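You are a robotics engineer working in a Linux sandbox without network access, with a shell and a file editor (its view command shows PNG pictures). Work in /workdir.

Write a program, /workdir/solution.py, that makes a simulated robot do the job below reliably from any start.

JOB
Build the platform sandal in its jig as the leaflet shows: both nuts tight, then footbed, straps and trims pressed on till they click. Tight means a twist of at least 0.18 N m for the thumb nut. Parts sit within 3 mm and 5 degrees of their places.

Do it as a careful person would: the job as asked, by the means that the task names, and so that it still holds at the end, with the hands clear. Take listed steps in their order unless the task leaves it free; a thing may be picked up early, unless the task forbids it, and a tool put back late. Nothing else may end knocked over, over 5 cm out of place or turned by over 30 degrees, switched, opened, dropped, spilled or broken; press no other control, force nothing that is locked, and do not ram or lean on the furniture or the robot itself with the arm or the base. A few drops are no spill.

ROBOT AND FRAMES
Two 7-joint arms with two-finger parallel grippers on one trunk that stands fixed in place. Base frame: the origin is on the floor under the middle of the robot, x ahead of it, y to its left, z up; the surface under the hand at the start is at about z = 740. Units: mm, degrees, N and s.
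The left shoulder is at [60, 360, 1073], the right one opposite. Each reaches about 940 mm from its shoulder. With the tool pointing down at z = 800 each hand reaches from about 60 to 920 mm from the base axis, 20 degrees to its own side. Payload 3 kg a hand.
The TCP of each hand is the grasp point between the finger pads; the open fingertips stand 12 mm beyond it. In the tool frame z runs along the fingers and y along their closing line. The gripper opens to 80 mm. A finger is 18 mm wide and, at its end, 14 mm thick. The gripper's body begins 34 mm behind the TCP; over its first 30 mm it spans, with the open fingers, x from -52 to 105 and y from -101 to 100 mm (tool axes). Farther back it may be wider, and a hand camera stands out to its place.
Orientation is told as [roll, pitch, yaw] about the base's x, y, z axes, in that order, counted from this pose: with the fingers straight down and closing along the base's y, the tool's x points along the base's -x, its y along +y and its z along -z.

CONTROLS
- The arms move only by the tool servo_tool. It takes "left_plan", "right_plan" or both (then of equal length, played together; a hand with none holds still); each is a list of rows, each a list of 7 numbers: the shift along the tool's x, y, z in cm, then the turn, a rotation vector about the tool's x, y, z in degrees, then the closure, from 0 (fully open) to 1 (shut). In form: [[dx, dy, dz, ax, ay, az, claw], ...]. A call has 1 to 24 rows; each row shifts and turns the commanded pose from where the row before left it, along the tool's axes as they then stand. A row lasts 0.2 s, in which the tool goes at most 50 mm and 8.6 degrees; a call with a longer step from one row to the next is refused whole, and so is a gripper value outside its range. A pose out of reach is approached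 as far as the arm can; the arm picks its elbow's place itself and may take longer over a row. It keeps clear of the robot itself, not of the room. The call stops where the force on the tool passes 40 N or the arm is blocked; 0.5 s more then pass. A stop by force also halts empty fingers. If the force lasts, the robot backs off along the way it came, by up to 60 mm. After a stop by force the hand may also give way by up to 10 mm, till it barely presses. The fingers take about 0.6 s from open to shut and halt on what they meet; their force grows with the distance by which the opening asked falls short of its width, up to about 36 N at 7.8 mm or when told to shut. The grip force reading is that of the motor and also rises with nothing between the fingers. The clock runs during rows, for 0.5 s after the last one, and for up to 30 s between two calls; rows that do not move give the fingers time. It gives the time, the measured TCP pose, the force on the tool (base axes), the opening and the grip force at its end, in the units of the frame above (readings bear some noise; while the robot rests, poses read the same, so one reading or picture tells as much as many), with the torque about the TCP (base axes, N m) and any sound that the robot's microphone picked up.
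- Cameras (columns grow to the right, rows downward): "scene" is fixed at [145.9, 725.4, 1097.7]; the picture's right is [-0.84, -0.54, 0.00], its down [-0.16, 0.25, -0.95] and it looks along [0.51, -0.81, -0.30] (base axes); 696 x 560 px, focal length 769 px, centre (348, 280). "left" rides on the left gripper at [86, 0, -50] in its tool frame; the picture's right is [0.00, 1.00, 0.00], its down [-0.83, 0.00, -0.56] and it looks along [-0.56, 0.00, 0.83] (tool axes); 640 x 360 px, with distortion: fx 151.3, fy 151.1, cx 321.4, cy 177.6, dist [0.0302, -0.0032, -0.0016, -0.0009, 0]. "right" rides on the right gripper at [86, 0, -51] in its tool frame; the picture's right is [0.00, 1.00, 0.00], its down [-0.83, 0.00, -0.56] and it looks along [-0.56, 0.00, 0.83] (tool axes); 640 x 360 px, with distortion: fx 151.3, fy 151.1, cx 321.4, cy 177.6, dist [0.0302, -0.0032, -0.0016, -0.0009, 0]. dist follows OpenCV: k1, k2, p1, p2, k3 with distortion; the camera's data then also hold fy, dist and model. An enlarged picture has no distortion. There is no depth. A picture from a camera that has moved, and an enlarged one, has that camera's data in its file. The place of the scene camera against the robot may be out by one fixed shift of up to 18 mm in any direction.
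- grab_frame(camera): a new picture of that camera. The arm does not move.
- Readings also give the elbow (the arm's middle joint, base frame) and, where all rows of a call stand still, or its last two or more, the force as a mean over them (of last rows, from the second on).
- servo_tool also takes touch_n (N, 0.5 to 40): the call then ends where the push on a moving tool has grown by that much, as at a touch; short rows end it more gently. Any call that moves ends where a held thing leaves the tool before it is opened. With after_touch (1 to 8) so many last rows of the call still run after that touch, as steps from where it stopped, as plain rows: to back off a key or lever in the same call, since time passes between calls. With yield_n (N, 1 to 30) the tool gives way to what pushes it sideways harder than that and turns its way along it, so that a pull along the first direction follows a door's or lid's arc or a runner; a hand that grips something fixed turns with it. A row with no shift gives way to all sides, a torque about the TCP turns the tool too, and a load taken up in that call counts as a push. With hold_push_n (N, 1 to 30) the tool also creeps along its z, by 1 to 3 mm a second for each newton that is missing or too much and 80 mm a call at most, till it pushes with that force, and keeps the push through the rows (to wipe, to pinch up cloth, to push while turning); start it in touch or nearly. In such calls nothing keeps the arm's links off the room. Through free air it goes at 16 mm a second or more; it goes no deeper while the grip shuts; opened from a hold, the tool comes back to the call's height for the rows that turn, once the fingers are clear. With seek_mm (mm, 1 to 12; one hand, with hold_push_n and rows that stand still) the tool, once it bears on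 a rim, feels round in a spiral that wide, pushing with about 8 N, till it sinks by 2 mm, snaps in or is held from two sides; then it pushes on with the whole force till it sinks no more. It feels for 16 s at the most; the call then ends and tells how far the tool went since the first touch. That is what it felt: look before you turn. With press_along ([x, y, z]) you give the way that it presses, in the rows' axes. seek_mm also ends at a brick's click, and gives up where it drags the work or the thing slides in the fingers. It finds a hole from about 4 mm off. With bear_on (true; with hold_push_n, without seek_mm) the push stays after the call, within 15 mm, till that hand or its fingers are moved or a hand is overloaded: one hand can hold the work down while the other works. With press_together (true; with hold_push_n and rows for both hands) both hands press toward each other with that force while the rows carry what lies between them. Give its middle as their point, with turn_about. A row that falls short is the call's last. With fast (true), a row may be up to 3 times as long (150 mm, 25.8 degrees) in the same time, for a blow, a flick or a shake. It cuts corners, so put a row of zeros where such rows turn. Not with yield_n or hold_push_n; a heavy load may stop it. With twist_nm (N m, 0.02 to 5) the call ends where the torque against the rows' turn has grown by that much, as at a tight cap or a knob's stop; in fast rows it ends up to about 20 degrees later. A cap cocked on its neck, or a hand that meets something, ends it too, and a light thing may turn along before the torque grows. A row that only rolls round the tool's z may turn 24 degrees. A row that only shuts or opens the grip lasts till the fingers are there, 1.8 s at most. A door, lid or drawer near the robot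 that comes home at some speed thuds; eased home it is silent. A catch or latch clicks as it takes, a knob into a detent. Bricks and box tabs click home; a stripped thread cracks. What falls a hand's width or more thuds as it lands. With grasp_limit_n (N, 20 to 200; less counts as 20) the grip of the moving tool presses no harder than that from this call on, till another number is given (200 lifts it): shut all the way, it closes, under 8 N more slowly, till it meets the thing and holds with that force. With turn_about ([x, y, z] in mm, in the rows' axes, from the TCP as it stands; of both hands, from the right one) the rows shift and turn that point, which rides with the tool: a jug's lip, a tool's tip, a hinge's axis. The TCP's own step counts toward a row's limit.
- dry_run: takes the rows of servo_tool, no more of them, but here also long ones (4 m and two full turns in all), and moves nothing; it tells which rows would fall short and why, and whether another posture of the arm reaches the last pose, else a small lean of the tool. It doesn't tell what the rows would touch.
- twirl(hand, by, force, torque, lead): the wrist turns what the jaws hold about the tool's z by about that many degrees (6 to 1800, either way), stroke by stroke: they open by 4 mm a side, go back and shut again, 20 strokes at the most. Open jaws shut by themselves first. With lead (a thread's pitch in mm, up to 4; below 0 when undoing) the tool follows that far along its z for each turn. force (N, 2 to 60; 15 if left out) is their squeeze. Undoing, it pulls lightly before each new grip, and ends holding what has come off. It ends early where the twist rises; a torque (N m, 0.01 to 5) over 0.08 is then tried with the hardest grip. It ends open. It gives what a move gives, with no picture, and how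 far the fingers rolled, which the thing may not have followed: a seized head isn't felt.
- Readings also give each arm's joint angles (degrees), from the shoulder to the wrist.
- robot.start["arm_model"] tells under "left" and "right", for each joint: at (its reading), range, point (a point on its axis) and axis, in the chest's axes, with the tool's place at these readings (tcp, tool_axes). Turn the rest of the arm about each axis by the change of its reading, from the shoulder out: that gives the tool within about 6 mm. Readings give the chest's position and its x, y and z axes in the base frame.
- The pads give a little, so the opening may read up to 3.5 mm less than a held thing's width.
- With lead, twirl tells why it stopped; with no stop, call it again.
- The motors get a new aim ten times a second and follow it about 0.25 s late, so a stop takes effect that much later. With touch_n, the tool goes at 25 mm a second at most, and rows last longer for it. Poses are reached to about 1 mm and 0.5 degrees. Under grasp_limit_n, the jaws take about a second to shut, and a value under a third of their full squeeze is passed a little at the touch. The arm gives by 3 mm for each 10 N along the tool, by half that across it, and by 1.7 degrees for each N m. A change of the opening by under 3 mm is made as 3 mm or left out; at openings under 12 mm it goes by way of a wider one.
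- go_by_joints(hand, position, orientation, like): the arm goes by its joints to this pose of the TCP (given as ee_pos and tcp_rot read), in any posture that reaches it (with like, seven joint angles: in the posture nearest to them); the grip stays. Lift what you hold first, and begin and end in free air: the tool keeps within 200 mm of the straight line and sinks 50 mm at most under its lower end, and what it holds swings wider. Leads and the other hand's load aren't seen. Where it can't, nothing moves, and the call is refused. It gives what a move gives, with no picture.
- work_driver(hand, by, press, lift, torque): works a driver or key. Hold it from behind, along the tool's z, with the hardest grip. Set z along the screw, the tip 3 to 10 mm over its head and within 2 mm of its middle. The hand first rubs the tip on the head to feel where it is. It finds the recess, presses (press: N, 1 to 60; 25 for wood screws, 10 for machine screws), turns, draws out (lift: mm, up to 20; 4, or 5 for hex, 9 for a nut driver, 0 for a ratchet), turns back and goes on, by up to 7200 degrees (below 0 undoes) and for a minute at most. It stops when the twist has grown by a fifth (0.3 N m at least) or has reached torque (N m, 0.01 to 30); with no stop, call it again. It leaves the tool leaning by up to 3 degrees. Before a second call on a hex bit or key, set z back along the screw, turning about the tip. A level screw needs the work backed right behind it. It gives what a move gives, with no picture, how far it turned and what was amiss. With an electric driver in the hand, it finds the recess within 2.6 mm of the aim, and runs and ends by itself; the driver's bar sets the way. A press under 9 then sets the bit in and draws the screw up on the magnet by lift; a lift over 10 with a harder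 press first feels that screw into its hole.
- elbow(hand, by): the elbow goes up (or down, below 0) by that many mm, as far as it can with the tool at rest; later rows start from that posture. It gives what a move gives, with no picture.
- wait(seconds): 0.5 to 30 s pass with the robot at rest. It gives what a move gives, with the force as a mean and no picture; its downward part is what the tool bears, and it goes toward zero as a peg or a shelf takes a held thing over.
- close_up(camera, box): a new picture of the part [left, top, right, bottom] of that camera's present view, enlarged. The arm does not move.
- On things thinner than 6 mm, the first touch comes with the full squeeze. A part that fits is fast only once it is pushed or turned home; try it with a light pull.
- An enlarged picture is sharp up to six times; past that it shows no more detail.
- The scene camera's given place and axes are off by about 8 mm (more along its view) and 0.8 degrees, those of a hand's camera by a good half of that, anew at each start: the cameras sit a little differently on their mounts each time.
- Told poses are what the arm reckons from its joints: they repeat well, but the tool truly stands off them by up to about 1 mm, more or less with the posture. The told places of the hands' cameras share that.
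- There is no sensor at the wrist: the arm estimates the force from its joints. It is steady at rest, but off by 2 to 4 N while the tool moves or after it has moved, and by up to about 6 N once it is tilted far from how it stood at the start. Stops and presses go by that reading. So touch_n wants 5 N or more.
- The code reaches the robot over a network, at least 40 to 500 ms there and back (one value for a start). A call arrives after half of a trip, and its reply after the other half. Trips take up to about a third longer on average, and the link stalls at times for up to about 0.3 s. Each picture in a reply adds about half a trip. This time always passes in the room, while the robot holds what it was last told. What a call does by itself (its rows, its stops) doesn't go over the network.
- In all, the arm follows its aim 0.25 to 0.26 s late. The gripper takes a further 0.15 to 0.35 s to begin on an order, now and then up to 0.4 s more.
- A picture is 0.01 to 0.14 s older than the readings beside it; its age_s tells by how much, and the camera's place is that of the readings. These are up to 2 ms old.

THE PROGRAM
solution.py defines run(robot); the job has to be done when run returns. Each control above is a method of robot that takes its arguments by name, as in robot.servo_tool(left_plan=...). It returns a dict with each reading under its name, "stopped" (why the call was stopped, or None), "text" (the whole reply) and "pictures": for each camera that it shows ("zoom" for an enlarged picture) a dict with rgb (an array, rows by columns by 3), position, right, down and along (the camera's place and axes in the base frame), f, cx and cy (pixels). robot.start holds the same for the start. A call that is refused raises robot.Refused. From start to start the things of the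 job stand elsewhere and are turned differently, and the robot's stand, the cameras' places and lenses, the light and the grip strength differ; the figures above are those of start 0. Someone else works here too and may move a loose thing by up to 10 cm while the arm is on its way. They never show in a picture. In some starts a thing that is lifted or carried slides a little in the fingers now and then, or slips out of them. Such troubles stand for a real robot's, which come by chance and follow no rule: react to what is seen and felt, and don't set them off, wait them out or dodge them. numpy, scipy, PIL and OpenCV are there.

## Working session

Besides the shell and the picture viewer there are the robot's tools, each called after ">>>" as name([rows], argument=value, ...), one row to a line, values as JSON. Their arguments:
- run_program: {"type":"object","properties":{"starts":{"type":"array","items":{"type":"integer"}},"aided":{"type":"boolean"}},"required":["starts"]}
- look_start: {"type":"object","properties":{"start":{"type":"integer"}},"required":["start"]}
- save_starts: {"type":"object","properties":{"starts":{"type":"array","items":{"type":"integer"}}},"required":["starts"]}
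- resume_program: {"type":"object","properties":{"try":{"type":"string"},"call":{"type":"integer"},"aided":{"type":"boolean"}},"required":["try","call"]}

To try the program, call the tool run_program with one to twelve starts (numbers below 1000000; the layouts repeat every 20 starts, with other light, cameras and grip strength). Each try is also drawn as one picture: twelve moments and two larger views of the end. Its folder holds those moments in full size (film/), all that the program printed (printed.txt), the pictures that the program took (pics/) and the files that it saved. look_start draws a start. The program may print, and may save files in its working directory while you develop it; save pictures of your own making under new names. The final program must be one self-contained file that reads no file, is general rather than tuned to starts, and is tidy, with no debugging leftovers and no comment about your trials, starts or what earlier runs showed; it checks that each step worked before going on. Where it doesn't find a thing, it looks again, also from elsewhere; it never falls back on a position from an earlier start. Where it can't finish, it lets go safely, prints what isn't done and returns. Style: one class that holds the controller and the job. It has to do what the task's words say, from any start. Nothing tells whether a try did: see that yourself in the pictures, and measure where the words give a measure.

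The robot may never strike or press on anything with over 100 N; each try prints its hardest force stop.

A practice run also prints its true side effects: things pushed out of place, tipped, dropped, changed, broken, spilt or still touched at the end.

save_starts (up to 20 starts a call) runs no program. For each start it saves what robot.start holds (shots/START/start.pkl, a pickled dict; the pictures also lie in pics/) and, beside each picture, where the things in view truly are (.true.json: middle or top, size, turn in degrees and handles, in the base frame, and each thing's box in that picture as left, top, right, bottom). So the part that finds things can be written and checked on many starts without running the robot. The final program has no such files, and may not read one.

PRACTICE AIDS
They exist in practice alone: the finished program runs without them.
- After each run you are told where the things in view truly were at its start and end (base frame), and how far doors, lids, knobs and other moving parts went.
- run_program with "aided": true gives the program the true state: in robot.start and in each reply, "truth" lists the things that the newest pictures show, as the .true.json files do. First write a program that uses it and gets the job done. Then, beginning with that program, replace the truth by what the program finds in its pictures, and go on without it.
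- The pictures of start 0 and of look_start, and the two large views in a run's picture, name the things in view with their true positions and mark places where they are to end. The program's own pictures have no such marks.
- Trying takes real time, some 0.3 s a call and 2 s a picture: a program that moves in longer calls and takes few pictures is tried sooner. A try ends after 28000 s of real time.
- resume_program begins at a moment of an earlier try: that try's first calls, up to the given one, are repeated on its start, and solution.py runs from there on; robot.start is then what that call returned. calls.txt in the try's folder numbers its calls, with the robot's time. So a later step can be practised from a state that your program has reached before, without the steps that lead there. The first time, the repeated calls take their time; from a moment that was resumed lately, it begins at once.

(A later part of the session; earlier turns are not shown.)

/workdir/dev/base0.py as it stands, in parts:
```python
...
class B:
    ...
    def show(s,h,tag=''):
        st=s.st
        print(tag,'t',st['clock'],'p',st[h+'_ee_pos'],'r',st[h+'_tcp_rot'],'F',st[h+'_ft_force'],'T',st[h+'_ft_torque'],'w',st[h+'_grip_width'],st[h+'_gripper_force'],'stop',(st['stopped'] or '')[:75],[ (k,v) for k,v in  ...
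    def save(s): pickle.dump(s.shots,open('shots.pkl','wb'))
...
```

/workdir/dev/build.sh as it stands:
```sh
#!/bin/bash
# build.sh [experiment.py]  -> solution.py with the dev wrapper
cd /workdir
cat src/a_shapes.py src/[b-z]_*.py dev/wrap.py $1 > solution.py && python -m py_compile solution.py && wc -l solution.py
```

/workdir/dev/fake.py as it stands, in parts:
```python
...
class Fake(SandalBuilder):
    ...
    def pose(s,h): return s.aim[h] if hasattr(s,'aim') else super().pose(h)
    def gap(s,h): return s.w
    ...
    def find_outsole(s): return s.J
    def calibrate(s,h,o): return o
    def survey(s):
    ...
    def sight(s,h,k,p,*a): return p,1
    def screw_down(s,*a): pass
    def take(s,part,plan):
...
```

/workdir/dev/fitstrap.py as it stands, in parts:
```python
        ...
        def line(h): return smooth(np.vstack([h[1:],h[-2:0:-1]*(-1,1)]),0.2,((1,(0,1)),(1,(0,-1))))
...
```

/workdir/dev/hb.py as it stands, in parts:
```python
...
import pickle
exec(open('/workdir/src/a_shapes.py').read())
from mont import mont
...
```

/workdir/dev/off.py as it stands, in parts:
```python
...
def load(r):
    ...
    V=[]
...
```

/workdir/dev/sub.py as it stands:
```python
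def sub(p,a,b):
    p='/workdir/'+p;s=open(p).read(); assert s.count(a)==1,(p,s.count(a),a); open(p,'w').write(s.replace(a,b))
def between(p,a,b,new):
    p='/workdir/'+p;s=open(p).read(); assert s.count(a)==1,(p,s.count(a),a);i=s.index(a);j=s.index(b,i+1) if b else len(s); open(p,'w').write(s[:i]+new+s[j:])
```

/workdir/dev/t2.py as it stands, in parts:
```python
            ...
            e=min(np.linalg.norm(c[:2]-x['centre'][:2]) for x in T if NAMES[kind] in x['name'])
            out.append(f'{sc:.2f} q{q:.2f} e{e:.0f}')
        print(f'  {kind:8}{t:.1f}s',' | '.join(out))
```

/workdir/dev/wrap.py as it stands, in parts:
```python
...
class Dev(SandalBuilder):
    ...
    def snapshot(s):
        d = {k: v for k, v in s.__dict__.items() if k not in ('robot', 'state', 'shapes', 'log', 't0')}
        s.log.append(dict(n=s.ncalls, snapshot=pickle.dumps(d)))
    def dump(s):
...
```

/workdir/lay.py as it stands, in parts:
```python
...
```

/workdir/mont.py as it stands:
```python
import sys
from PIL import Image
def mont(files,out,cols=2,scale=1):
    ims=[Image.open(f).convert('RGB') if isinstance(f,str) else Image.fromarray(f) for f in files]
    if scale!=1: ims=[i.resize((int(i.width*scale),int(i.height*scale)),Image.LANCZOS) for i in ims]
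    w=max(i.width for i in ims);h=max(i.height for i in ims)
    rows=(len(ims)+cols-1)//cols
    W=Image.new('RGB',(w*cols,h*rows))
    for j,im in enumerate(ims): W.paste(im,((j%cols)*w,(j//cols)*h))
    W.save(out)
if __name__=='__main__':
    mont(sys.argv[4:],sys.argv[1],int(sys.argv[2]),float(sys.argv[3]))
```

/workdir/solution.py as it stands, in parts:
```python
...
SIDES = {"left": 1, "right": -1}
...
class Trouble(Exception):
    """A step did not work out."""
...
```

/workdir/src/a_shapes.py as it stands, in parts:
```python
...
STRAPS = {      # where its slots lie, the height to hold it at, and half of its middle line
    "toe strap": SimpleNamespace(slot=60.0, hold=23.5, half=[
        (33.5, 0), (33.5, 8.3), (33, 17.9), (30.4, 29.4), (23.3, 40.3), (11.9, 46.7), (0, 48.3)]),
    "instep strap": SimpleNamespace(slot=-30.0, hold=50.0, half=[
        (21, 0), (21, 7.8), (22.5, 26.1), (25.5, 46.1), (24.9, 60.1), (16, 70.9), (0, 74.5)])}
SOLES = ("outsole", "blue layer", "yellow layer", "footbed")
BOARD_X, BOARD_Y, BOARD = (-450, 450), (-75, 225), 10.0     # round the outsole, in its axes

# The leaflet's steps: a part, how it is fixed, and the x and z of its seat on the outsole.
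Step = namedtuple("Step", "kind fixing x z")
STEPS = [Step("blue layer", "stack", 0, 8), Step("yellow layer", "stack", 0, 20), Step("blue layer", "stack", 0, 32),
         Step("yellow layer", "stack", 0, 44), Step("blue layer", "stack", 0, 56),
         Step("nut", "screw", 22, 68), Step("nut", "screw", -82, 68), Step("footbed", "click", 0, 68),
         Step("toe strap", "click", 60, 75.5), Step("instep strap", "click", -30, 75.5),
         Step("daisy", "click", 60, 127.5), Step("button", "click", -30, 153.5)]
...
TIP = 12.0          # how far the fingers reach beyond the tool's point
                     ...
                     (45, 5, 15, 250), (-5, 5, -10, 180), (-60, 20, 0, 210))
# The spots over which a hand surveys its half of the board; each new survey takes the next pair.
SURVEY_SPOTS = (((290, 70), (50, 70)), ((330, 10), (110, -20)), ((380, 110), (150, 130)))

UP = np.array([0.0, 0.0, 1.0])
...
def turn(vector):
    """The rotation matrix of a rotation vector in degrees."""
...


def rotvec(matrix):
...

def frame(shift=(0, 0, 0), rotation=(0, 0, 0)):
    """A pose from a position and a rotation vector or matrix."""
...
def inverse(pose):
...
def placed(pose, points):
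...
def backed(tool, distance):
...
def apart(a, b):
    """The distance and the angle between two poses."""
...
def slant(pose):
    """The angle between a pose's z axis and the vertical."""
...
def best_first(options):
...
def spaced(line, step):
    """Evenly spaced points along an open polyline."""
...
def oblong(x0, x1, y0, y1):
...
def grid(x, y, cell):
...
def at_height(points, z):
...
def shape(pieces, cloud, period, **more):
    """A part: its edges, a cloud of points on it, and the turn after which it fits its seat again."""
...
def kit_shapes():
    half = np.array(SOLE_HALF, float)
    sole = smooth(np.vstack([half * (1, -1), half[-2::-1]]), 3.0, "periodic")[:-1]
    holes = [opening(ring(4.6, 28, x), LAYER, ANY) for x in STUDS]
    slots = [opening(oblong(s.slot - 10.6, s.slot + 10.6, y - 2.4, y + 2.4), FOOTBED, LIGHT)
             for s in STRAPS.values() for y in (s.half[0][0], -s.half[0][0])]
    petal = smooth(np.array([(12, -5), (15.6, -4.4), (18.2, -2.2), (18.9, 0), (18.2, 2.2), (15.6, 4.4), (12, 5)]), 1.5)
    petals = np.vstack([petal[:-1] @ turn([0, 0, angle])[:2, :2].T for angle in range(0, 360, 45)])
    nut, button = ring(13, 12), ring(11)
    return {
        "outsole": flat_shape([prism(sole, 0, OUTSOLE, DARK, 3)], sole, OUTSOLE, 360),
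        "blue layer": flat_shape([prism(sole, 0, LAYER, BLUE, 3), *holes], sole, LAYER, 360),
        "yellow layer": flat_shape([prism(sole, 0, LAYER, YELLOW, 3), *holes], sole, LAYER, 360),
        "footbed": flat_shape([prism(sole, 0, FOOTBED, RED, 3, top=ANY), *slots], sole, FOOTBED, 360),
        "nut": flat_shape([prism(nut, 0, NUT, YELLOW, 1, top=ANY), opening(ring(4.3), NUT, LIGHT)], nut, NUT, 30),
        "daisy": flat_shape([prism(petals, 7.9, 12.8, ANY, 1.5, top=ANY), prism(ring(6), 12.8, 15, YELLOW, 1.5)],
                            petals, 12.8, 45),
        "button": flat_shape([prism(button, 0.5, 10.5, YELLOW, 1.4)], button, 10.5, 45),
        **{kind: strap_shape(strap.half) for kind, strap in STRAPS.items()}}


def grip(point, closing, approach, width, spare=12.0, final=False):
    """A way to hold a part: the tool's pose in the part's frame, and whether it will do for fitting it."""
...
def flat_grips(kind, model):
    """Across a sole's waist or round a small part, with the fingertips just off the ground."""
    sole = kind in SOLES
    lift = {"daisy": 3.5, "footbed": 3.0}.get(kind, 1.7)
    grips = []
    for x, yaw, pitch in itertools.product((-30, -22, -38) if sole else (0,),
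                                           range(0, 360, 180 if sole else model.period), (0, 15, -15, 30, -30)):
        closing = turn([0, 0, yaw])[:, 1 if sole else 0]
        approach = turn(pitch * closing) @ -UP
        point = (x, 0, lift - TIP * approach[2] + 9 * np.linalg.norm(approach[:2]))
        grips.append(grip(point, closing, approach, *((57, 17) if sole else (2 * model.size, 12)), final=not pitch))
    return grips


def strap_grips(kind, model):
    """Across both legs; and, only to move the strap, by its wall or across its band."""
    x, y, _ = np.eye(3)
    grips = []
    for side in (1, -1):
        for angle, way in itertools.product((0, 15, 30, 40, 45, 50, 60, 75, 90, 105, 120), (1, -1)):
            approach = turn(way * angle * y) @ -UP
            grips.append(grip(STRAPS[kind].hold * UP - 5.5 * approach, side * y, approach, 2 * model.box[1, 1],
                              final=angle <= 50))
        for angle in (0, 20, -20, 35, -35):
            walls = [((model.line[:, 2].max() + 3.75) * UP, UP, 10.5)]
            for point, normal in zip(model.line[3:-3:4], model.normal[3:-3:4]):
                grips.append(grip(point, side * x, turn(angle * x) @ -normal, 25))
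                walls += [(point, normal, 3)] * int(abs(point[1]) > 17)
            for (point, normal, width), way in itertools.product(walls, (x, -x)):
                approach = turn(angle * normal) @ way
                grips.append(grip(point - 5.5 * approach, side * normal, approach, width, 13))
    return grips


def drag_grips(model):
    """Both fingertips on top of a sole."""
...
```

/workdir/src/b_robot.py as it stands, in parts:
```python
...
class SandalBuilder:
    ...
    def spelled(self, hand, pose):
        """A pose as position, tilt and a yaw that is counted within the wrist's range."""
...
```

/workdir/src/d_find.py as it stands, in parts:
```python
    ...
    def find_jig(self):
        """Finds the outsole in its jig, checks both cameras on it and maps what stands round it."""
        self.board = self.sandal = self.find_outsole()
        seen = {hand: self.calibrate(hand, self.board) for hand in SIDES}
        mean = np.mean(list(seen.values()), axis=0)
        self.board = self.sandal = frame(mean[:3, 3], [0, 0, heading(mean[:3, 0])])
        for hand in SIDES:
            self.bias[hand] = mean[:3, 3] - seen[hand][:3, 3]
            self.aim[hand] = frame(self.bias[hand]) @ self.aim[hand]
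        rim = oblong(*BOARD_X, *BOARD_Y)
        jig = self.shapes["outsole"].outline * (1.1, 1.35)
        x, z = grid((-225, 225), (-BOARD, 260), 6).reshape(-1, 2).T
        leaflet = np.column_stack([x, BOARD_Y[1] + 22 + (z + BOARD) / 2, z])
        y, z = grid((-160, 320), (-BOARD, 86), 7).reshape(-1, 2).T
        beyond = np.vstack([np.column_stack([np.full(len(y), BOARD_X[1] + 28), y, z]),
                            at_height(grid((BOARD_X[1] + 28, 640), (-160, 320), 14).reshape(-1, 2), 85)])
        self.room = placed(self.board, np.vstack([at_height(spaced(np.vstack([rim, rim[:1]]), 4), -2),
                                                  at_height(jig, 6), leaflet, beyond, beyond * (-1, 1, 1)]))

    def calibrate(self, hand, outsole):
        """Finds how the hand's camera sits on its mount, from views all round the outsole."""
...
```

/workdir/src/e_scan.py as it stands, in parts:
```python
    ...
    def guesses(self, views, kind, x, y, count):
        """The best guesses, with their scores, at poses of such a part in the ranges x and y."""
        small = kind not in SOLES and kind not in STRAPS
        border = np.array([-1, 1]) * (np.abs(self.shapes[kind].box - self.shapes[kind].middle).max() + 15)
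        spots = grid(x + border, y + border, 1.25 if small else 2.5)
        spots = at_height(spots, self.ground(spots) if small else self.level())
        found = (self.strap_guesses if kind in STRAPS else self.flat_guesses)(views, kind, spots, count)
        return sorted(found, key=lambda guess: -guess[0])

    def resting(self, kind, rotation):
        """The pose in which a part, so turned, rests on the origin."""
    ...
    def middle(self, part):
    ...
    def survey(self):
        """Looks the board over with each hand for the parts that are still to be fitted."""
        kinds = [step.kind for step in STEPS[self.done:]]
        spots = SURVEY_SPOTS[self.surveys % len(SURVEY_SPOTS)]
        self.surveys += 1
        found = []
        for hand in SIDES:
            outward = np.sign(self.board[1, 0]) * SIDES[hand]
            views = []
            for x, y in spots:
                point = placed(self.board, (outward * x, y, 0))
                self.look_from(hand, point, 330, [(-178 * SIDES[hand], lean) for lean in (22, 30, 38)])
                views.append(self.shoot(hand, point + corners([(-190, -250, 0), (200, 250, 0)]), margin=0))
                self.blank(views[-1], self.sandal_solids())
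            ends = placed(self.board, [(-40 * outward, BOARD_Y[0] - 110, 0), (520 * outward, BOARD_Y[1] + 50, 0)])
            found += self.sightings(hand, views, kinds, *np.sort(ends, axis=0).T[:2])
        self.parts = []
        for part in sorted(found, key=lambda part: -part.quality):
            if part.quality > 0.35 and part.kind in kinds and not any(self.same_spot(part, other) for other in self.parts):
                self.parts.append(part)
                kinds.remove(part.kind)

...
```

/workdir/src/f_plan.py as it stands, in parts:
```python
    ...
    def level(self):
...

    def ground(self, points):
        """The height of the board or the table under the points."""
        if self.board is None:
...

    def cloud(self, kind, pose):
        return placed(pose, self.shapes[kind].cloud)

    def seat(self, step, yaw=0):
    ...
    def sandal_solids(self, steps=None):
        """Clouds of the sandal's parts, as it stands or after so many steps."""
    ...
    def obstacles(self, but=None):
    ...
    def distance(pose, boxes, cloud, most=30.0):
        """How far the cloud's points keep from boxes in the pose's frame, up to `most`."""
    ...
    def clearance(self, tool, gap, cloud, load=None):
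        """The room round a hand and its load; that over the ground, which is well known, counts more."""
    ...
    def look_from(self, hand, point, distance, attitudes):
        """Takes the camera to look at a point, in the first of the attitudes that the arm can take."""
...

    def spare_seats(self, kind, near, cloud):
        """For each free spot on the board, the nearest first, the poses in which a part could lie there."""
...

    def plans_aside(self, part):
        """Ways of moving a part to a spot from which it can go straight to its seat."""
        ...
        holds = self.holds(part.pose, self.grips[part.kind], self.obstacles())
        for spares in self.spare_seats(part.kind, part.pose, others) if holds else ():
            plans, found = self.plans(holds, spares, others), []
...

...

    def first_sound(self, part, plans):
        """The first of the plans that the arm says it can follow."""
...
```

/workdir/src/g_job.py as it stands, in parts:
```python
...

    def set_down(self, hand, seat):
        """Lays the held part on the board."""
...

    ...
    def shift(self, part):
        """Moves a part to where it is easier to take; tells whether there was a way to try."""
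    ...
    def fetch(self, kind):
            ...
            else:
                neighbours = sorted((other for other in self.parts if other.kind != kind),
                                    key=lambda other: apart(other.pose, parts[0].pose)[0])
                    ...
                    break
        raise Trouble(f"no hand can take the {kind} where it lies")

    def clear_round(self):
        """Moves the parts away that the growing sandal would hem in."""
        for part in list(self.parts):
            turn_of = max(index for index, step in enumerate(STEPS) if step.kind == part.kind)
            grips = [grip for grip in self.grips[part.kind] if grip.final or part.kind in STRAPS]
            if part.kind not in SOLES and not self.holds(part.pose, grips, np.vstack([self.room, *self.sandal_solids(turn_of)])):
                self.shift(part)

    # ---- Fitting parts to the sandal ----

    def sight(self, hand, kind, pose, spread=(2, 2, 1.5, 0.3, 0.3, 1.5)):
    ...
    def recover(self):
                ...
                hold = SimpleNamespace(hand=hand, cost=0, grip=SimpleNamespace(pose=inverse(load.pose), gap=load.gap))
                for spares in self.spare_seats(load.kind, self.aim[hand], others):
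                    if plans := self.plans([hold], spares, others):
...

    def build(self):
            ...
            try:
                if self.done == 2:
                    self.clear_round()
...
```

View /workdir/pics/a.png

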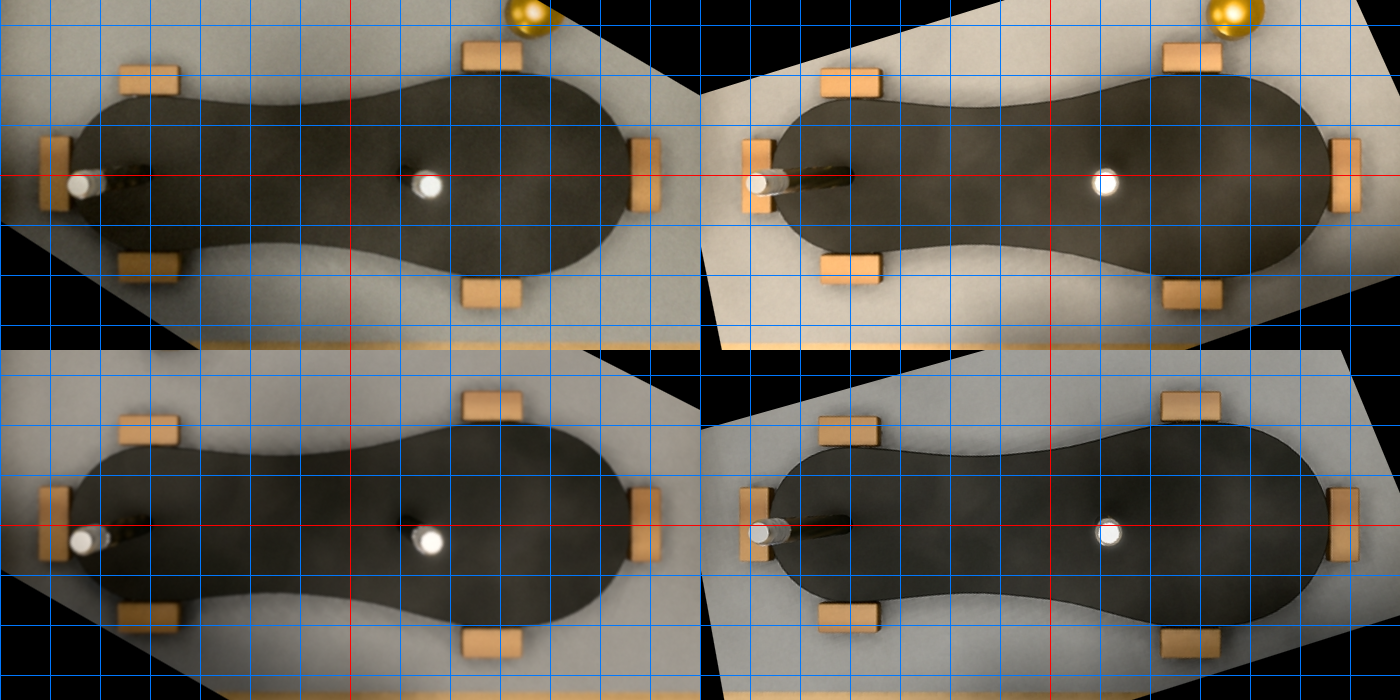

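```bash
cd /workdir/dev && python - <<'E'
from sub import *
between('src/a_shapes.py','BOARD_X, BOARD_Y','\n# The leaflet','''
# The workplace, in the outsole's axes: the board, and boxes for the jig's blocks and what lies beside the board.
BOARD_X, BOARD_Y, BOARD = (-450, 450), (-75, 225), 10.0
FIXTURES = [((-124, -15, 0), (-112, 15, 6)), ((112, -15, 0), (124, 15, 6)),
            ((-92, 32, 0), (-68, 44, 6)), ((-92, -44, 0), (-68, -32, 6)),
            ((44, 41, 0), (68, 53, 6)), ((44, -53, 0), (68, -41, 6)),
            ((478, -160, -10), (640, 320, 85)), ((-640, -160, -10), (-510, 320, 48))]
LEAFLET = ((-212, 247, -10), (212, 382, 260))       # it leans from one corner to the other
''')
between('src/d_find.py','        rim = oblong(','    def calibrate','''        rim = oblong(*BOARD_X, *BOARD_Y)
        solids = [at_height(spaced(np.vstack([rim, rim[:1]]), 4), -2)]
        for (x0, y0, low), (x1, y1, high) in FIXTURES:
            walls = spaced(oblong(x0, x1, y0, y1)[[0, 1, 2, 3, 0]], 6)
            solids += [at_height(walls, z) for z in np.arange(high, low, -12)]
            solids.append(at_height(grid((x0, x1), (y0, y1), 16).reshape(-1, 2), high))
        slope = spaced(np.array(LEAFLET)[:, 1:], 6)
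        solids += [np.insert(slope, 0, x, axis=1) for x in np.linspace(LEAFLET[0][0], LEAFLET[1][0], 60)]
        self.room = placed(self.board, np.vstack(solids))

''')
between('src/a_shapes.py','    for x, yaw, pitch in itertools.product((-30','def strap_grips','''    for x, yaw, pitch in itertools.product((-30, -22, -38) if sole else (0,), range(0, 360, 180 if sole else 15),
                                           (0, 15, -15, 24, -24, 36, -36)):
        closing = turn([0, 0, yaw])[:, 1 if sole else 0]
        approach = turn(pitch * closing) @ -UP
        point = (x, 0, lift - TIP * approach[2] + 9 * np.linalg.norm(approach[:2]))
        grips.append(grip(point, closing, approach, *((57, 17) if sole else (2 * model.size, 12)),
                          final=not pitch and (sole or yaw % model.period == 0)))
    return grips


''')
sub('src/a_shapes.py','button, 10.5, 45)','button, 10.5, 15)')
between('src/g_job.py','                neighbours = sorted(','        raise Trouble(f"no hand can take','''                if not any(self.shift(part) for part in itertools.chain(parts, self.blockers(parts[0]))):
                    break
''')
between('src/g_job.py','    def clear_round(','    # ---- Fitting parts','''    def clear_round(self):
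        """Moves the parts away that the growing sandal would hem in."""
        for part in [part for part in self.parts if part.kind not in SOLES]:
            its_turn = max(index for index, step in enumerate(STEPS) if step.kind == part.kind)
            grips = [grip for grip in self.grips[part.kind] if grip.final or part.kind in STRAPS]
            holds = self.holds(part.pose, grips, np.vstack([self.room, *self.sandal_solids(its_turn)]))
            if not any(hold.cost < 5 for hold in holds):
                self.shift(part)

''')
sub('src/g_job.py','if self.done == 2:','if self.done == 3:')
sub('src/f_plan.py','''    def first_sound(''','''    def blockers(self, part):
        """The loose parts that stand in the way of a hand that would take this one."""
        grips = self.grips[part.kind] + (drag_grips(self.shapes[part.kind]) if part.kind in SOLES else [])
        for hold in best_first(self.holds(part.pose, grips, np.vstack([self.room, *self.sandal_solids()]))):
            tools = [backed(part.pose @ hold.grip.pose, distance) for distance in (0, 35)]
            for other in [other for other in self.parts if other is not part]:
                if min(self.clearance(tool, hold.grip.gap, self.cloud(other.kind, other.pose)) for tool in tools) < 3:
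                    yield other

    def first_sound(''')
E
cat > all20.sh <<'E'
(python fake.py 0 1 2 3 4 5 6 7 8 9 > /tmp/f1 2>&1 & python fake.py 10 11 12 13 14 15 16 17 18 19 >/tmp/f2 2>&1; wait; cat /tmp/f1 /tmp/f2 | cut -c1-400)
E
bash all20.sh; grep -n -i -B2 -A8 "dais" ../runs/010_start10/solution.py | tail -40
```

```text
0 24s r:blu r:yel l:blu r:but/15 > l:yel l:blu r:nut l:nut drag/0 r:foo l:toeW/20(15) > r:toe/45 r:insW(9) > l:ins/45 r:dai r:but
1 26s r:blu r:yel l:blu r:but > l:yel l:blu r:nut l:nut drag/0 r:foo r:toeW(12) > r:toe/45 r:insW(9) > l:ins/45 r:dai r:but
2 14s r:blu r:yel l:blu r:nut/15 > r:yel l:blu r:nut r:nut drag/0 r:foo r:toeW/20(12) > r:toe/45 r:insW/20(12) > l:ins/40 r:dai r:but
3 28s r:blu r:yel l:blu r:but > r:nut > l:yel l:blu r:nut(9) r:nut drag/0 r:foo l:toeW(12) > r:toe/45 r:ins r:dai r:but
4 16s r:blu r:yel l:blu r:dai > r:nut > l:yel l:blu r:nut r:nut drag/0 r:foo r:toe/3 > r:toe r:insW(9) > l:ins/45 r:dai r:but
5 9s r:blu r:yel l:blu r:yel drag/0 l:blu r:nut(9) r:nut drag/0 r:foo r:toeW(14) > r:toe/45 r:insW(12) > l:ins/50 r:dai r:but
6 10s r:blu r:yel l:blu l:nut > l:yel drag/0 [no hand can take the blue layer where it lies]
7 24s r:blu r:yel l:blu r:but > r:yel l:blu r:nut r:nut drag/0 r:foo r:toe r:insW(10) > l:ins/45 r:dai r:but
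8 26s r:blu r:yel l:blu r:dai/15 > r:but/15 > l:yel l:blu r:nut/36(19) > l:nut l:nut/15(12) > l:nut drag/0 r:foo l:toe/40(11) > l:toe r:insW/35(12) > l:ins/45 r:dai r:but
9 20s l:blu r:yel r:blu l:nut > r:nut > l:yel drag/0 l:blu r:nut l:nut drag/0 r:foo r:toe r:insW(10) > l:ins/45 r:dai r:but
10 5s r:blu r:yel l:blu l:yel l:blu r:nut(10) l:nut drag/0 r:foo l:toe r:insW(14) > l:ins/50 r:dai r:but
11 18s r:blu r:yel l:blu r:nut > r:yel drag/0 l:blu r:nut r:nut drag/0 r:foo r:toe/7 > r:toe r:insW(14) > l:ins/50 r:dai r:but
12 34s r:blu r:yel l:blu r:but > l:nut > r:nut > l:yel drag/0 l:blu r:nut l:nut drag/0 r:foo l:toeW(11) > r:toe/45 r:ins > l:ins/45 r:dai r:but
13 25s r:blu r:yel l:blu r:but > r:nut > l:yel drag/0 l:blu r:nut r:nut drag/12 r:foo r:toe/40(12) r:insW(13) > l:ins/50 r:dai r:but
14 19s r:blu r:yel l:blu r:dai > r:but > l:yel l:blu l:nut(9) r:nut drag/0 r:foo r:toe/7 > l:toe r:insW(9) > l:ins/45 r:dai r:but
15 23s r:blu r:yel l:blu r:but/24(12) > r:nut > l:yel l:blu r:nut r:nut drag/0 r:foo l:toeW/20(16) > r:toe/45 r:insW/20(11) > l:ins/40 r:dai r:but
16 13s r:blu r:yel l:blu l:yel l:blu l:nut r:nut/15(14) > r:nut drag/0 r:foo l:toeW(12) > r:toe/45 r:ins r:dai r:but
17 19s r:blu r:yel l:blu l:nut > l:yel drag/0 l:blu l:nut r:nut(12) > r:nut drag/0 r:foo r:toeW/20(15) > r:toe/45 r:insW/20(13) > l:ins/45 r:dai r:but
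18 11s r:blu r:yel l:blu r:dai > r:yel l:blu r:nut r:nut drag/0 r:foo r:toeW(13) > r:toe/45 r:insW(10) > l:ins/40 r:dai r:but
19 23s r:blu r:yel l:blu r:but > l:yel l:blu r:nut r:nut drag/0 r:foo r:toeW(12) > r:toe/45 l:insW/20(10) > l:ins/45 r:dai r:but
```

```bash
cd /workdir && python - <<'E'
import json,cv2,numpy as np
from mont import mont
ims=[]
for i in (0,2,5,8,9,17):
    T=json.load(open(f'shots/{i}/pics/000_scene.true.json'))['things']
    o=[t for t in T if 'outsole' in t['name']][0]['centre']
    acc=np.zeros((330,500,3),np.uint8)
    X,Y=np.meshgrid(np.arange(330)[::-1]*3+100.,np.arange(500)[::-1]*3-750.,indexing='ij')
    for cam in('scene','left','right'):
        im=cv2.imread(f'shots/{i}/pics/000_{cam}.png')[...,::-1];c=json.load(open(f'shots/{i}/pics/000_{cam}.json'))
        P=np.dstack([X,Y,X*0+740])-c['position'];z=P@c['along'];u=P@c['right']/z;v=P@c['down']/z
        if 'dist' in c: r=u*u+v*v;k=1+c['dist'][0]*r+c['dist'][1]*r*r;ok=(r<5)&(z>0)
        else:k=1;ok=z>0
        w=cv2.remap(np.ascontiguousarray(im),(u*k*c['f']+c['cx']).astype('f'),(v*k*c['f']+c['cy']).astype('f'),cv2.INTER_LINEAR)
        m=ok&(w.sum(2)>0)&((cam!='right')|(Y<0))&((cam!='left')|(Y>0));acc[m]=w[m]
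    for x in (300,400): cv2.line(acc,(0,int(329-(x-100)/3)),(500,int(329-(x-100)/3)),(255,0,0),1)
    cv2.putText(acc,f'{i} {o[:2]}',(5,15),0,.5,(255,0,0));ims.append(acc)
mont(ims,'pics/a.png',3)
E
```

```text
(no output)
```

View /workdir/pics/a.png

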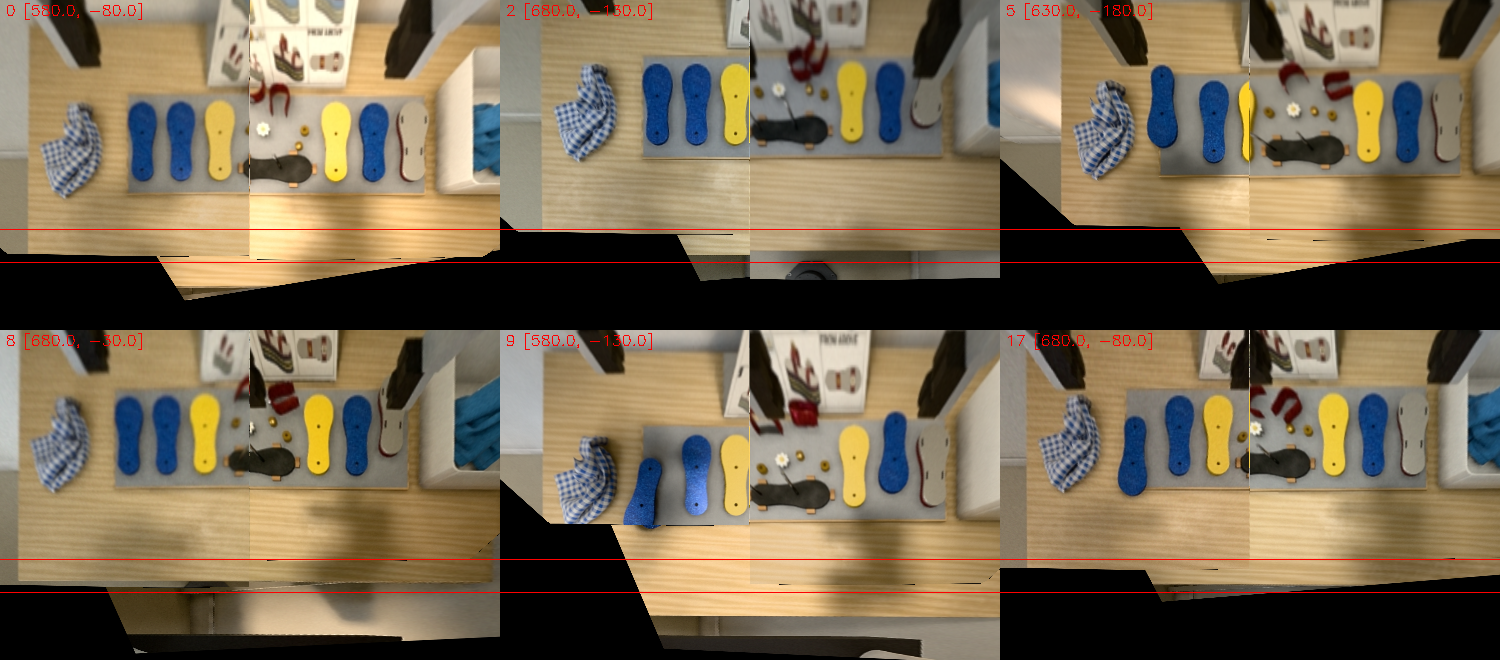

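```bash
cd /workdir/dev && python - <<'E'
from sub import *
between('src/f_plan.py','    def spare_seats(','    def plans_aside','''    def spare_seats(self, part):
        """For each free spot, the nearest on the board first, the poses in which a part could lie there."""
        box = self.shapes[part.kind].box[None]
        tilts = [(0, 90, 0), (0, -90, 0), (0, 0, 0)] if part.kind in STRAPS else [(0, 0, 0)]
        rests = [frame(rotation=(0, 0, yaw)) @ self.resting(part.kind, turn(tilt))
                 for tilt in tilts for yaw in range(0, 360, 90 if part.kind in SOLES else 30)]
        others = self.obstacles(but=part)
        keep_off = [(others[others[:, 2] > self.level()], 40)]
        keep_off += [(self.cloud(sole.kind, sole.pose), 100) for sole in self.parts if sole.kind in SOLES and sole is not part]
        spots = [self.board @ frame((side * x, y, z)) for side in (1, -1) for x, y, z in SPARE_SPOTS]
        for spot in sorted(spots, key=lambda spot: (-round(spot[2, 3]), apart(spot, part.pose)[0])):
            yield [spot @ rest for rest in rests
                   if all(self.distance(spot @ rest, box, cloud, room) >= room for cloud, room in keep_off)]

''')
sub('src/f_plan.py','self.spare_seats(part.kind, part.pose, others) if holds','self.spare_seats(part) if holds')
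sub('src/g_job.py','self.spare_seats(load.kind, self.aim[hand], others)','self.spare_seats(SimpleNamespace(kind=load.kind, pose=self.aim[hand] @ load.pose))')
sub('src/a_shapes.py','''LEAFLET = (''','''SPARE_SPOTS = [(x, y, 0) for x in (215, 300) for y in (-15, 75, 165)] + [(x, -170, -BOARD) for x in (110, 220, 330)]
LEAFLET = (''')
between('src/a_shapes.py','SURVEY_SPOTS =','\nUP =','''SURVEY_SPOTS = (((290, 70), (50, 70), (200, -140)), ((330, 10), (110, -20), (120, -180)),
                ((380, 110), (150, 130), (300, -120)))
''')
sub('src/a_shapes.py','each new survey takes the next pair','each new survey takes the next three')
sub('src/e_scan.py','BOARD_Y[0] - 110, 0)','BOARD_Y[0] - 220, 0)')
sub('src/e_scan.py','spots = at_height(spots, self.ground(spots) if small else self.level())','spots = at_height(spots, self.ground(spots, 0 if small else 35))')
between('src/f_plan.py','    def ground(','    def cloud','''    def ground(self, points, overhang=0.0):
        """The height of the board or the table under the points."""
        if self.board is None:
            return np.full(points.shape[:-1], self.level())
        local = (points[..., :2] - self.board[:2, 3]) @ self.board[:2, :2]
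        low, high = np.transpose([BOARD_X, BOARD_Y])
        return self.level() - BOARD * (np.maximum(low - local, local - high).max(axis=-1) > overhang)

''')
sub('dev/wrap.py',"('robot', 'state', 'shapes', 'log', 't0')","('robot', 'state', 'shapes', 'log', 't0', 'grips', 'truth')")
E
cat >> wrap.py <<'E'
    def restore(s, robot, blob):
        s.__dict__.update(pickle.loads(zlib.decompress(base64.b64decode(blob))))
        s.robot = robot; s.state = robot.start; s.shapes = kit_shapes()
        s.grips = {kind: (strap_grips if kind in STRAPS else flat_grips)(kind, model) for kind, model in s.shapes.items()}
    def note(s, *a):
        s.log.append(dict(n=s.ncalls, note=' '.join(map(str, a)), clock=s.state['clock']))
        open('notes.txt', 'a').write(f"{s.ncalls} t{s.state['clock']:.0f} " + ' '.join(map(str, a)) + '\n')
    def carry_out(s, step):
        s.snapshot(); s.note('STEP', s.done, step.kind); super().carry_out(step)
    def survey(s, *a, **k):
        s.snapshot(); super().survey(*a, **k); s.note('survey', [(p.kind[:3], *np.round(s.middle(p)).astype(int).tolist(), round(p.quality, 2)) for p in s.parts])
    def recover(s, *a):
        s.snapshot(); s.note('RECOVER', traceback.format_exc(limit=-3).replace('\n', ' ')[-400:]); super().recover(*a)
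    def take(s, part, plan):
        T = part.pose @ plan.grip.pose
        s.note('take', part.kind, plan.hand, 'w', plan.grip.width, s.spelled(plan.hand, T).round(), f'cost {plan.cost:.1f}'); super().take(part, plan)
    def check_load(s, hand):
        old = s.load[hand].pose
        try: super().check_load(hand)
        finally:
            d = s.load[hand].pose @ inverse(old); s.note('  load', f"q{[e['q'] for e in s.log if 'fit' in e][-1]:.2f}", d[:3, 3], rotvec(d), 'gap', s.gap(hand))
    def inspect(s, hand, part):
        old = part.pose; k = len(s.log)
        try: return super().inspect(hand, part)
        finally: s.note('  inspect', [round(e['q'], 2) for e in s.log[k:] if 'fit' in e], part.pose[:3, 3] - old[:3, 3], rotvec(part.pose @ inverse(old)))
    def sight(s, hand, kind, pose, *a, **k):
        p, q = super().sight(hand, kind, pose, *a, **k); s.note('  sight', kind, f'q{q:.2f}', p[:3, 3] - pose[:3, 3], rotvec(p @ inverse(pose))); return p, q
    def feel(s, hand, goal, force, *a, **k):
        r = super().feel(hand, goal, force, *a, **k); s.note('  feel', force, r, s.pose(hand)[:3, 3] - goal[:3, 3], s.state[hand + '_ft_force'], s.state.get('heard')); return r
    def set_down(s, hand, seat):
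        s.note('set_down', seat[:3, 3]); super().set_down(hand, seat)
    def drag(s, part, plan):
        s.note('drag', part.kind, plan.hand); super().drag(part, plan)
E
cat > full.py <<'E'

def run(robot):
    b = Dev(robot)
    try:
        b.build()
    finally:
        b.dump()
E
sed -i 's/^            print("   twist".*/            self.note("   twist", self.state[f"{hand}_ft_torque"][2], self.state[f"{hand}_tcp_rot"][2], self.gap(hand))/; /print("   confirm"/d' ../src/g_job.py
sed -i 's/    def screw_down(s,\*a): pass/    def screw_down(s,*a): pass\n    def note(s,*a): pass/' fake.py
python fake.py 0 6 | cut -c1-300; bash build.sh dev/full.py
```

```text
0 21s r:blu r:yel l:blu r:but/15 > l:yel l:blu r:nut l:nut drag/0 r:foo l:toeW/20(16) > r:toe/45 r:insW/20(11) > l:ins/40 r:dai r:but
6 12s r:blu r:yel l:blu r:nut > l:yel drag/0 l:blu r:nut(10) r:nut drag/0 r:foo r:toe r:insW/20(13) > l:ins/40 r:dai r:but
1302 solution.py
```

>>> run_program(starts=[0], aided=true)

```text
start 0: the program crashed; ended at 83 s after 57 calls; force stops 0; side effects: none; picture: runs/014_start0/film.png
truly, at the start (base frame, mm): platform layer middle [655.0, 210.0, 756.0], turned 0.0 degrees; platform layer middle [655.0, -260.0, 756.0], turned 0.0 degrees; platform layer middle [655.0, -370.0, 756.0], turned 0.0 degrees; platform layer middle [655.0, 100.0, 756.0], turned 0.0 degrees; platform layer middle [655.0, 320.0, 756.0], turned 0.0 degrees; thumb nut middle [690.0, 10.0, 755.0], turned 90.0 degrees; thumb nut middle [690.0, -170.0, 755.0], turned 90.0 degrees; sandal footbed middle [655.0, -480.0, 758.0], turned 0.0 degrees; toe strap middle [796.0, -20.0, 763.0], turned -24.0 degrees; instep strap middle [773.0, -100.0, 763.0], turned -179.0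 degrees; daisy trim middle [690.0, -52.0, 758.0], turned 90.0 degrees; strap button middle [646.0, -154.0, 757.0], turned 84.0 degrees; sandal outsole middle [580.0, -80.0, 789.0], turned -90.0 degrees; sandal project board middle [655.0, -80.0, 748.0], turned -90.0 degrees; napkin middle [640.0, 511.0, 756.0], its own corners [[776.0, 510.0, 741.0], [677.0, 470.0, 742.0], [550.0, 572.0, 741.0], [656.0, 633.0, 741.0]], 31% lying open
truly, at the end (base frame, mm): platform layer middle [655.0, 210.0, 756.0], turned 0.0 degrees; platform layer middle [655.0, -260.0, 756.0], turned 0.0 degrees; platform layer middle [655.0, -370.0, 756.0], turned 0.0 degrees; platform layer middle [655.0, 100.0, 756.0], turned 0.0 degrees; platform layer middle [655.0, 320.0, 756.0], turned 0.0 degrees; thumb nut middle [690.0, 10.0, 755.0], turned 90.0 degrees; thumb nut middle [690.0, -170.0, 755.0], turned 90.0 degrees; sandal footbed middle [655.0, -480.0, 758.0], turned 0.0 degrees; toe strap middle [796.0, -20.0, 763.0], turned -24.0 degrees; instep strap middle [773.0, -100.0, 763.0], turned -179.0 degrees; daisy trim middle [690.0, -52.0, 758.0], turned 90.0 degrees; strap button middle [646.0, -154.0, 757.0], turned 84.0 degrees; sandal outsole middle [580.0, -80.0, 789.0], turned -90.0 degrees; sandal project board middle [655.0, -80.0, 748.0], turned -90.0 degrees; sandal leaflet middle [925.0, -80.0, 873.0], turned -90.0 degrees; blue t-shirt middle [680.0, -695.0, 776.0], its own corners (two of the hem, then the upper outer ends) [[675.0, -616.0, 745.0], [683.0, -688.0, 745.0], [581.0, -744.0, 745.0], [756.0, -640.0, 745.0]], the middle of its top edge [657.0, -779.0, 749.0], 20% lying open
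calls 57 clock 82.2 real 68 cpu 2
Traceback (most recent call last):
  File "solution.py", line 1300, in run
    b.build()
    ~~~~~~~^^
  File "solution.py", line 1220, in build
    self.survey()
    ~~~~~~~~~~~^^
  File "solution.py", line 1273, in survey
    s.snapshot(); super().survey(*a, **k); s.note('survey', [(p.kind[:3], *np.round(s.middle(p)).astype(int).tolist(), round(p.quality, 2)) for p in s.parts])
                  ~~~~~~~~~~~~~~^^^^^^^^^
  File "solution.py", line 789, in survey
    self.look_from(hand, point, 330, [(-178 * SIDES[hand], lean) for lean in (22, 30, 38)])
    ~~~~~~~~~~~~~~^^^^^^^^^^^^^^^^^^^^^^^^^^^^^^^^^^^^^^^^^^^^^^^^^^^^^^^^^^^^^^^^^^^^^^^^^
  File "solution.py", line 913, in look_from
    raise Trouble(f"the {hand} camera can't get a view")
<run_path>.Trouble: the left camera can't get a view
```

```bash
cd /workdir/dev && python - <<'E'
from sub import *
sub('src/e_scan.py','''                self.look_from(hand, point, 330, [(-178 * SIDES[hand], lean) for lean in (22, 30, 38)])
''','''                self.look_from(hand, point, 330, [(-178 * SIDES[hand], lean) for lean in (22, 30, 10, 38, 0, -10, 46)])
''')
E
python - <<'E'
from fake import *
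for o in [(x,y) for x in (560,630,700) for y in (-20,-190)]:
    f=Fake(0,o=o);f.find_jig();out=[]
    for spots in SURVEY_SPOTS:
        for hand in SIDES:
            outward=np.sign(f.board[1,0])*SIDES[hand]
            for x,y in spots:
                point=placed(f.board,(outward*x,y,0))
                try: f.look_from(hand,point,330,[(-178*SIDES[hand],l) for l in (22, 30, 10, 38, 0, -10, 46)]);out.append(round(slant(f.aim[hand])))
                except Trouble: out.append('X')
    print(o,out,[x[:11] for x in f.out])
E
```

```text
(560, -20) [22, 22, 0, 22, 22, 0, 10, 22, 0, 10, 22, 0, 22, 22, 0, 22, 22, 0] []
(560, -190) [22, 22, 10, 22, 22, 0, 22, 22, 10, 22, 10, 10, 22, 22, 10, 22, 22, 0] []
(630, -20) [22, 22, 10, 22, 22, 10, 22, 22, 10, 22, 22, 10, 22, 22, 10, 22, 22, 10] []
(630, -190) [22, 22, 22, 22, 22, 10, 22, 22, 22, 22, 22, 0, 22, 22, 10, 22, 22, 10] []
(700, -20) [22, 22, 22, 22, 22, 10, 22, 22, 10, 22, 22, 10, 22, 22, 10, 22, 22, 10] []
(700, -190) [22, 22, 22, 22, 22, 10, 22, 22, 22, 22, 22, 10, 22, 22, 22, 22, 22, 22] []
```

```bash
cd /workdir/dev && bash build.sh dev/full.py
```

```text
1302 solution.py
```

>>> run_program(starts=[0], aided=true)

```text
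start 0: the program ran to its end; ended at 477 s after 392 calls; force stops 0; side effects: none; picture: runs/015_start0/film.png
truly, at the start (base frame, mm): platform layer middle [655.0, 210.0, 756.0], turned 0.0 degrees; platform layer middle [655.0, -260.0, 756.0], turned 0.0 degrees; platform layer middle [655.0, -370.0, 756.0], turned 0.0 degrees; platform layer middle [655.0, 100.0, 756.0], turned 0.0 degrees; platform layer middle [655.0, 320.0, 756.0], turned 0.0 degrees; thumb nut middle [690.0, 10.0, 755.0], turned 90.0 degrees; thumb nut middle [690.0, -170.0, 755.0], turned 90.0 degrees; sandal footbed middle [655.0, -480.0, 758.0], turned 0.0 degrees; toe strap middle [796.0, -20.0, 763.0], turned -24.0 degrees; instep strap middle [773.0, -100.0, 763.0], turned -179.0 degrees; daisy trim middle [690.0, -52.0, 758.0], turned 90.0 degrees; strap button middle [646.0, -154.0, 757.0], turned 84.0 degrees; sandal outsole middle [580.0, -80.0, 789.0], turned -90.0 degrees; sandal project board middle [655.0, -80.0, 748.0], turned -90.0 degrees; napkin middle [640.0, 511.0, 756.0], its own corners [[776.0, 510.0, 741.0], [677.0, 470.0, 742.0], [550.0, 572.0, 741.0], [656.0, 633.0, 741.0]], 31% lying open
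truly, at the end (base frame, mm): platform layer middle [580.0, -79.0, 788.0], turned -90.0 degrees; platform layer middle [581.0, -79.0, 776.0], turned -90.0 degrees; platform layer middle [581.0, -79.0, 764.0], turned -90.0 degrees; platform layer middle [580.0, -79.0, 800.0], turned -90.0 degrees; platform layer middle [580.0, -78.0, 812.0], turned -90.0 degrees; thumb nut middle [690.0, 10.0, 755.0], turned 90.0 degrees; thumb nut middle [690.0, -170.0, 755.0], turned 90.0 degrees; sandal footbed middle [655.0, -480.0, 758.0], turned 0.0 degrees; toe strap middle [796.0, -20.0, 763.0], turned -53.0 degrees; instep strap middle [773.0, -100.0, 763.0], turned -177.0 degrees; daisy trim middle [690.0, -52.0, 758.0], turned 90.0 degrees; strap button middle [656.0, -296.0, 757.0], turned 176.0 degrees; napkin middle [640.0, 511.0, 756.0], its own corners [[776.0, 510.0, 741.0], [677.0, 470.0, 742.0], [550.0, 572.0, 741.0], [656.0, 633.0, 741.0]], 31% lying open; blue t-shirt middle [680.0, -695.0, 776.0], its own corners (two of the hem, then the upper outer ends) [[675.0, -616.0, 745.0], [683.0, -688.0, 745.0], [581.0, -744.0, 745.0], [756.0, -640.0, 745.0]], the middle of its top edge [657.0, -779.0, 749.0], 20% lying open; laundry tub middle [670.0, -692.0, 785.0], turned 0.0 degrees; sandal outsole middle [580.0, -79.0, 789.0], turned -90.0 degrees
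no nut was found
no nut was found
no nut was found
calls 392 clock 476.8 real 565 cpu 45
```

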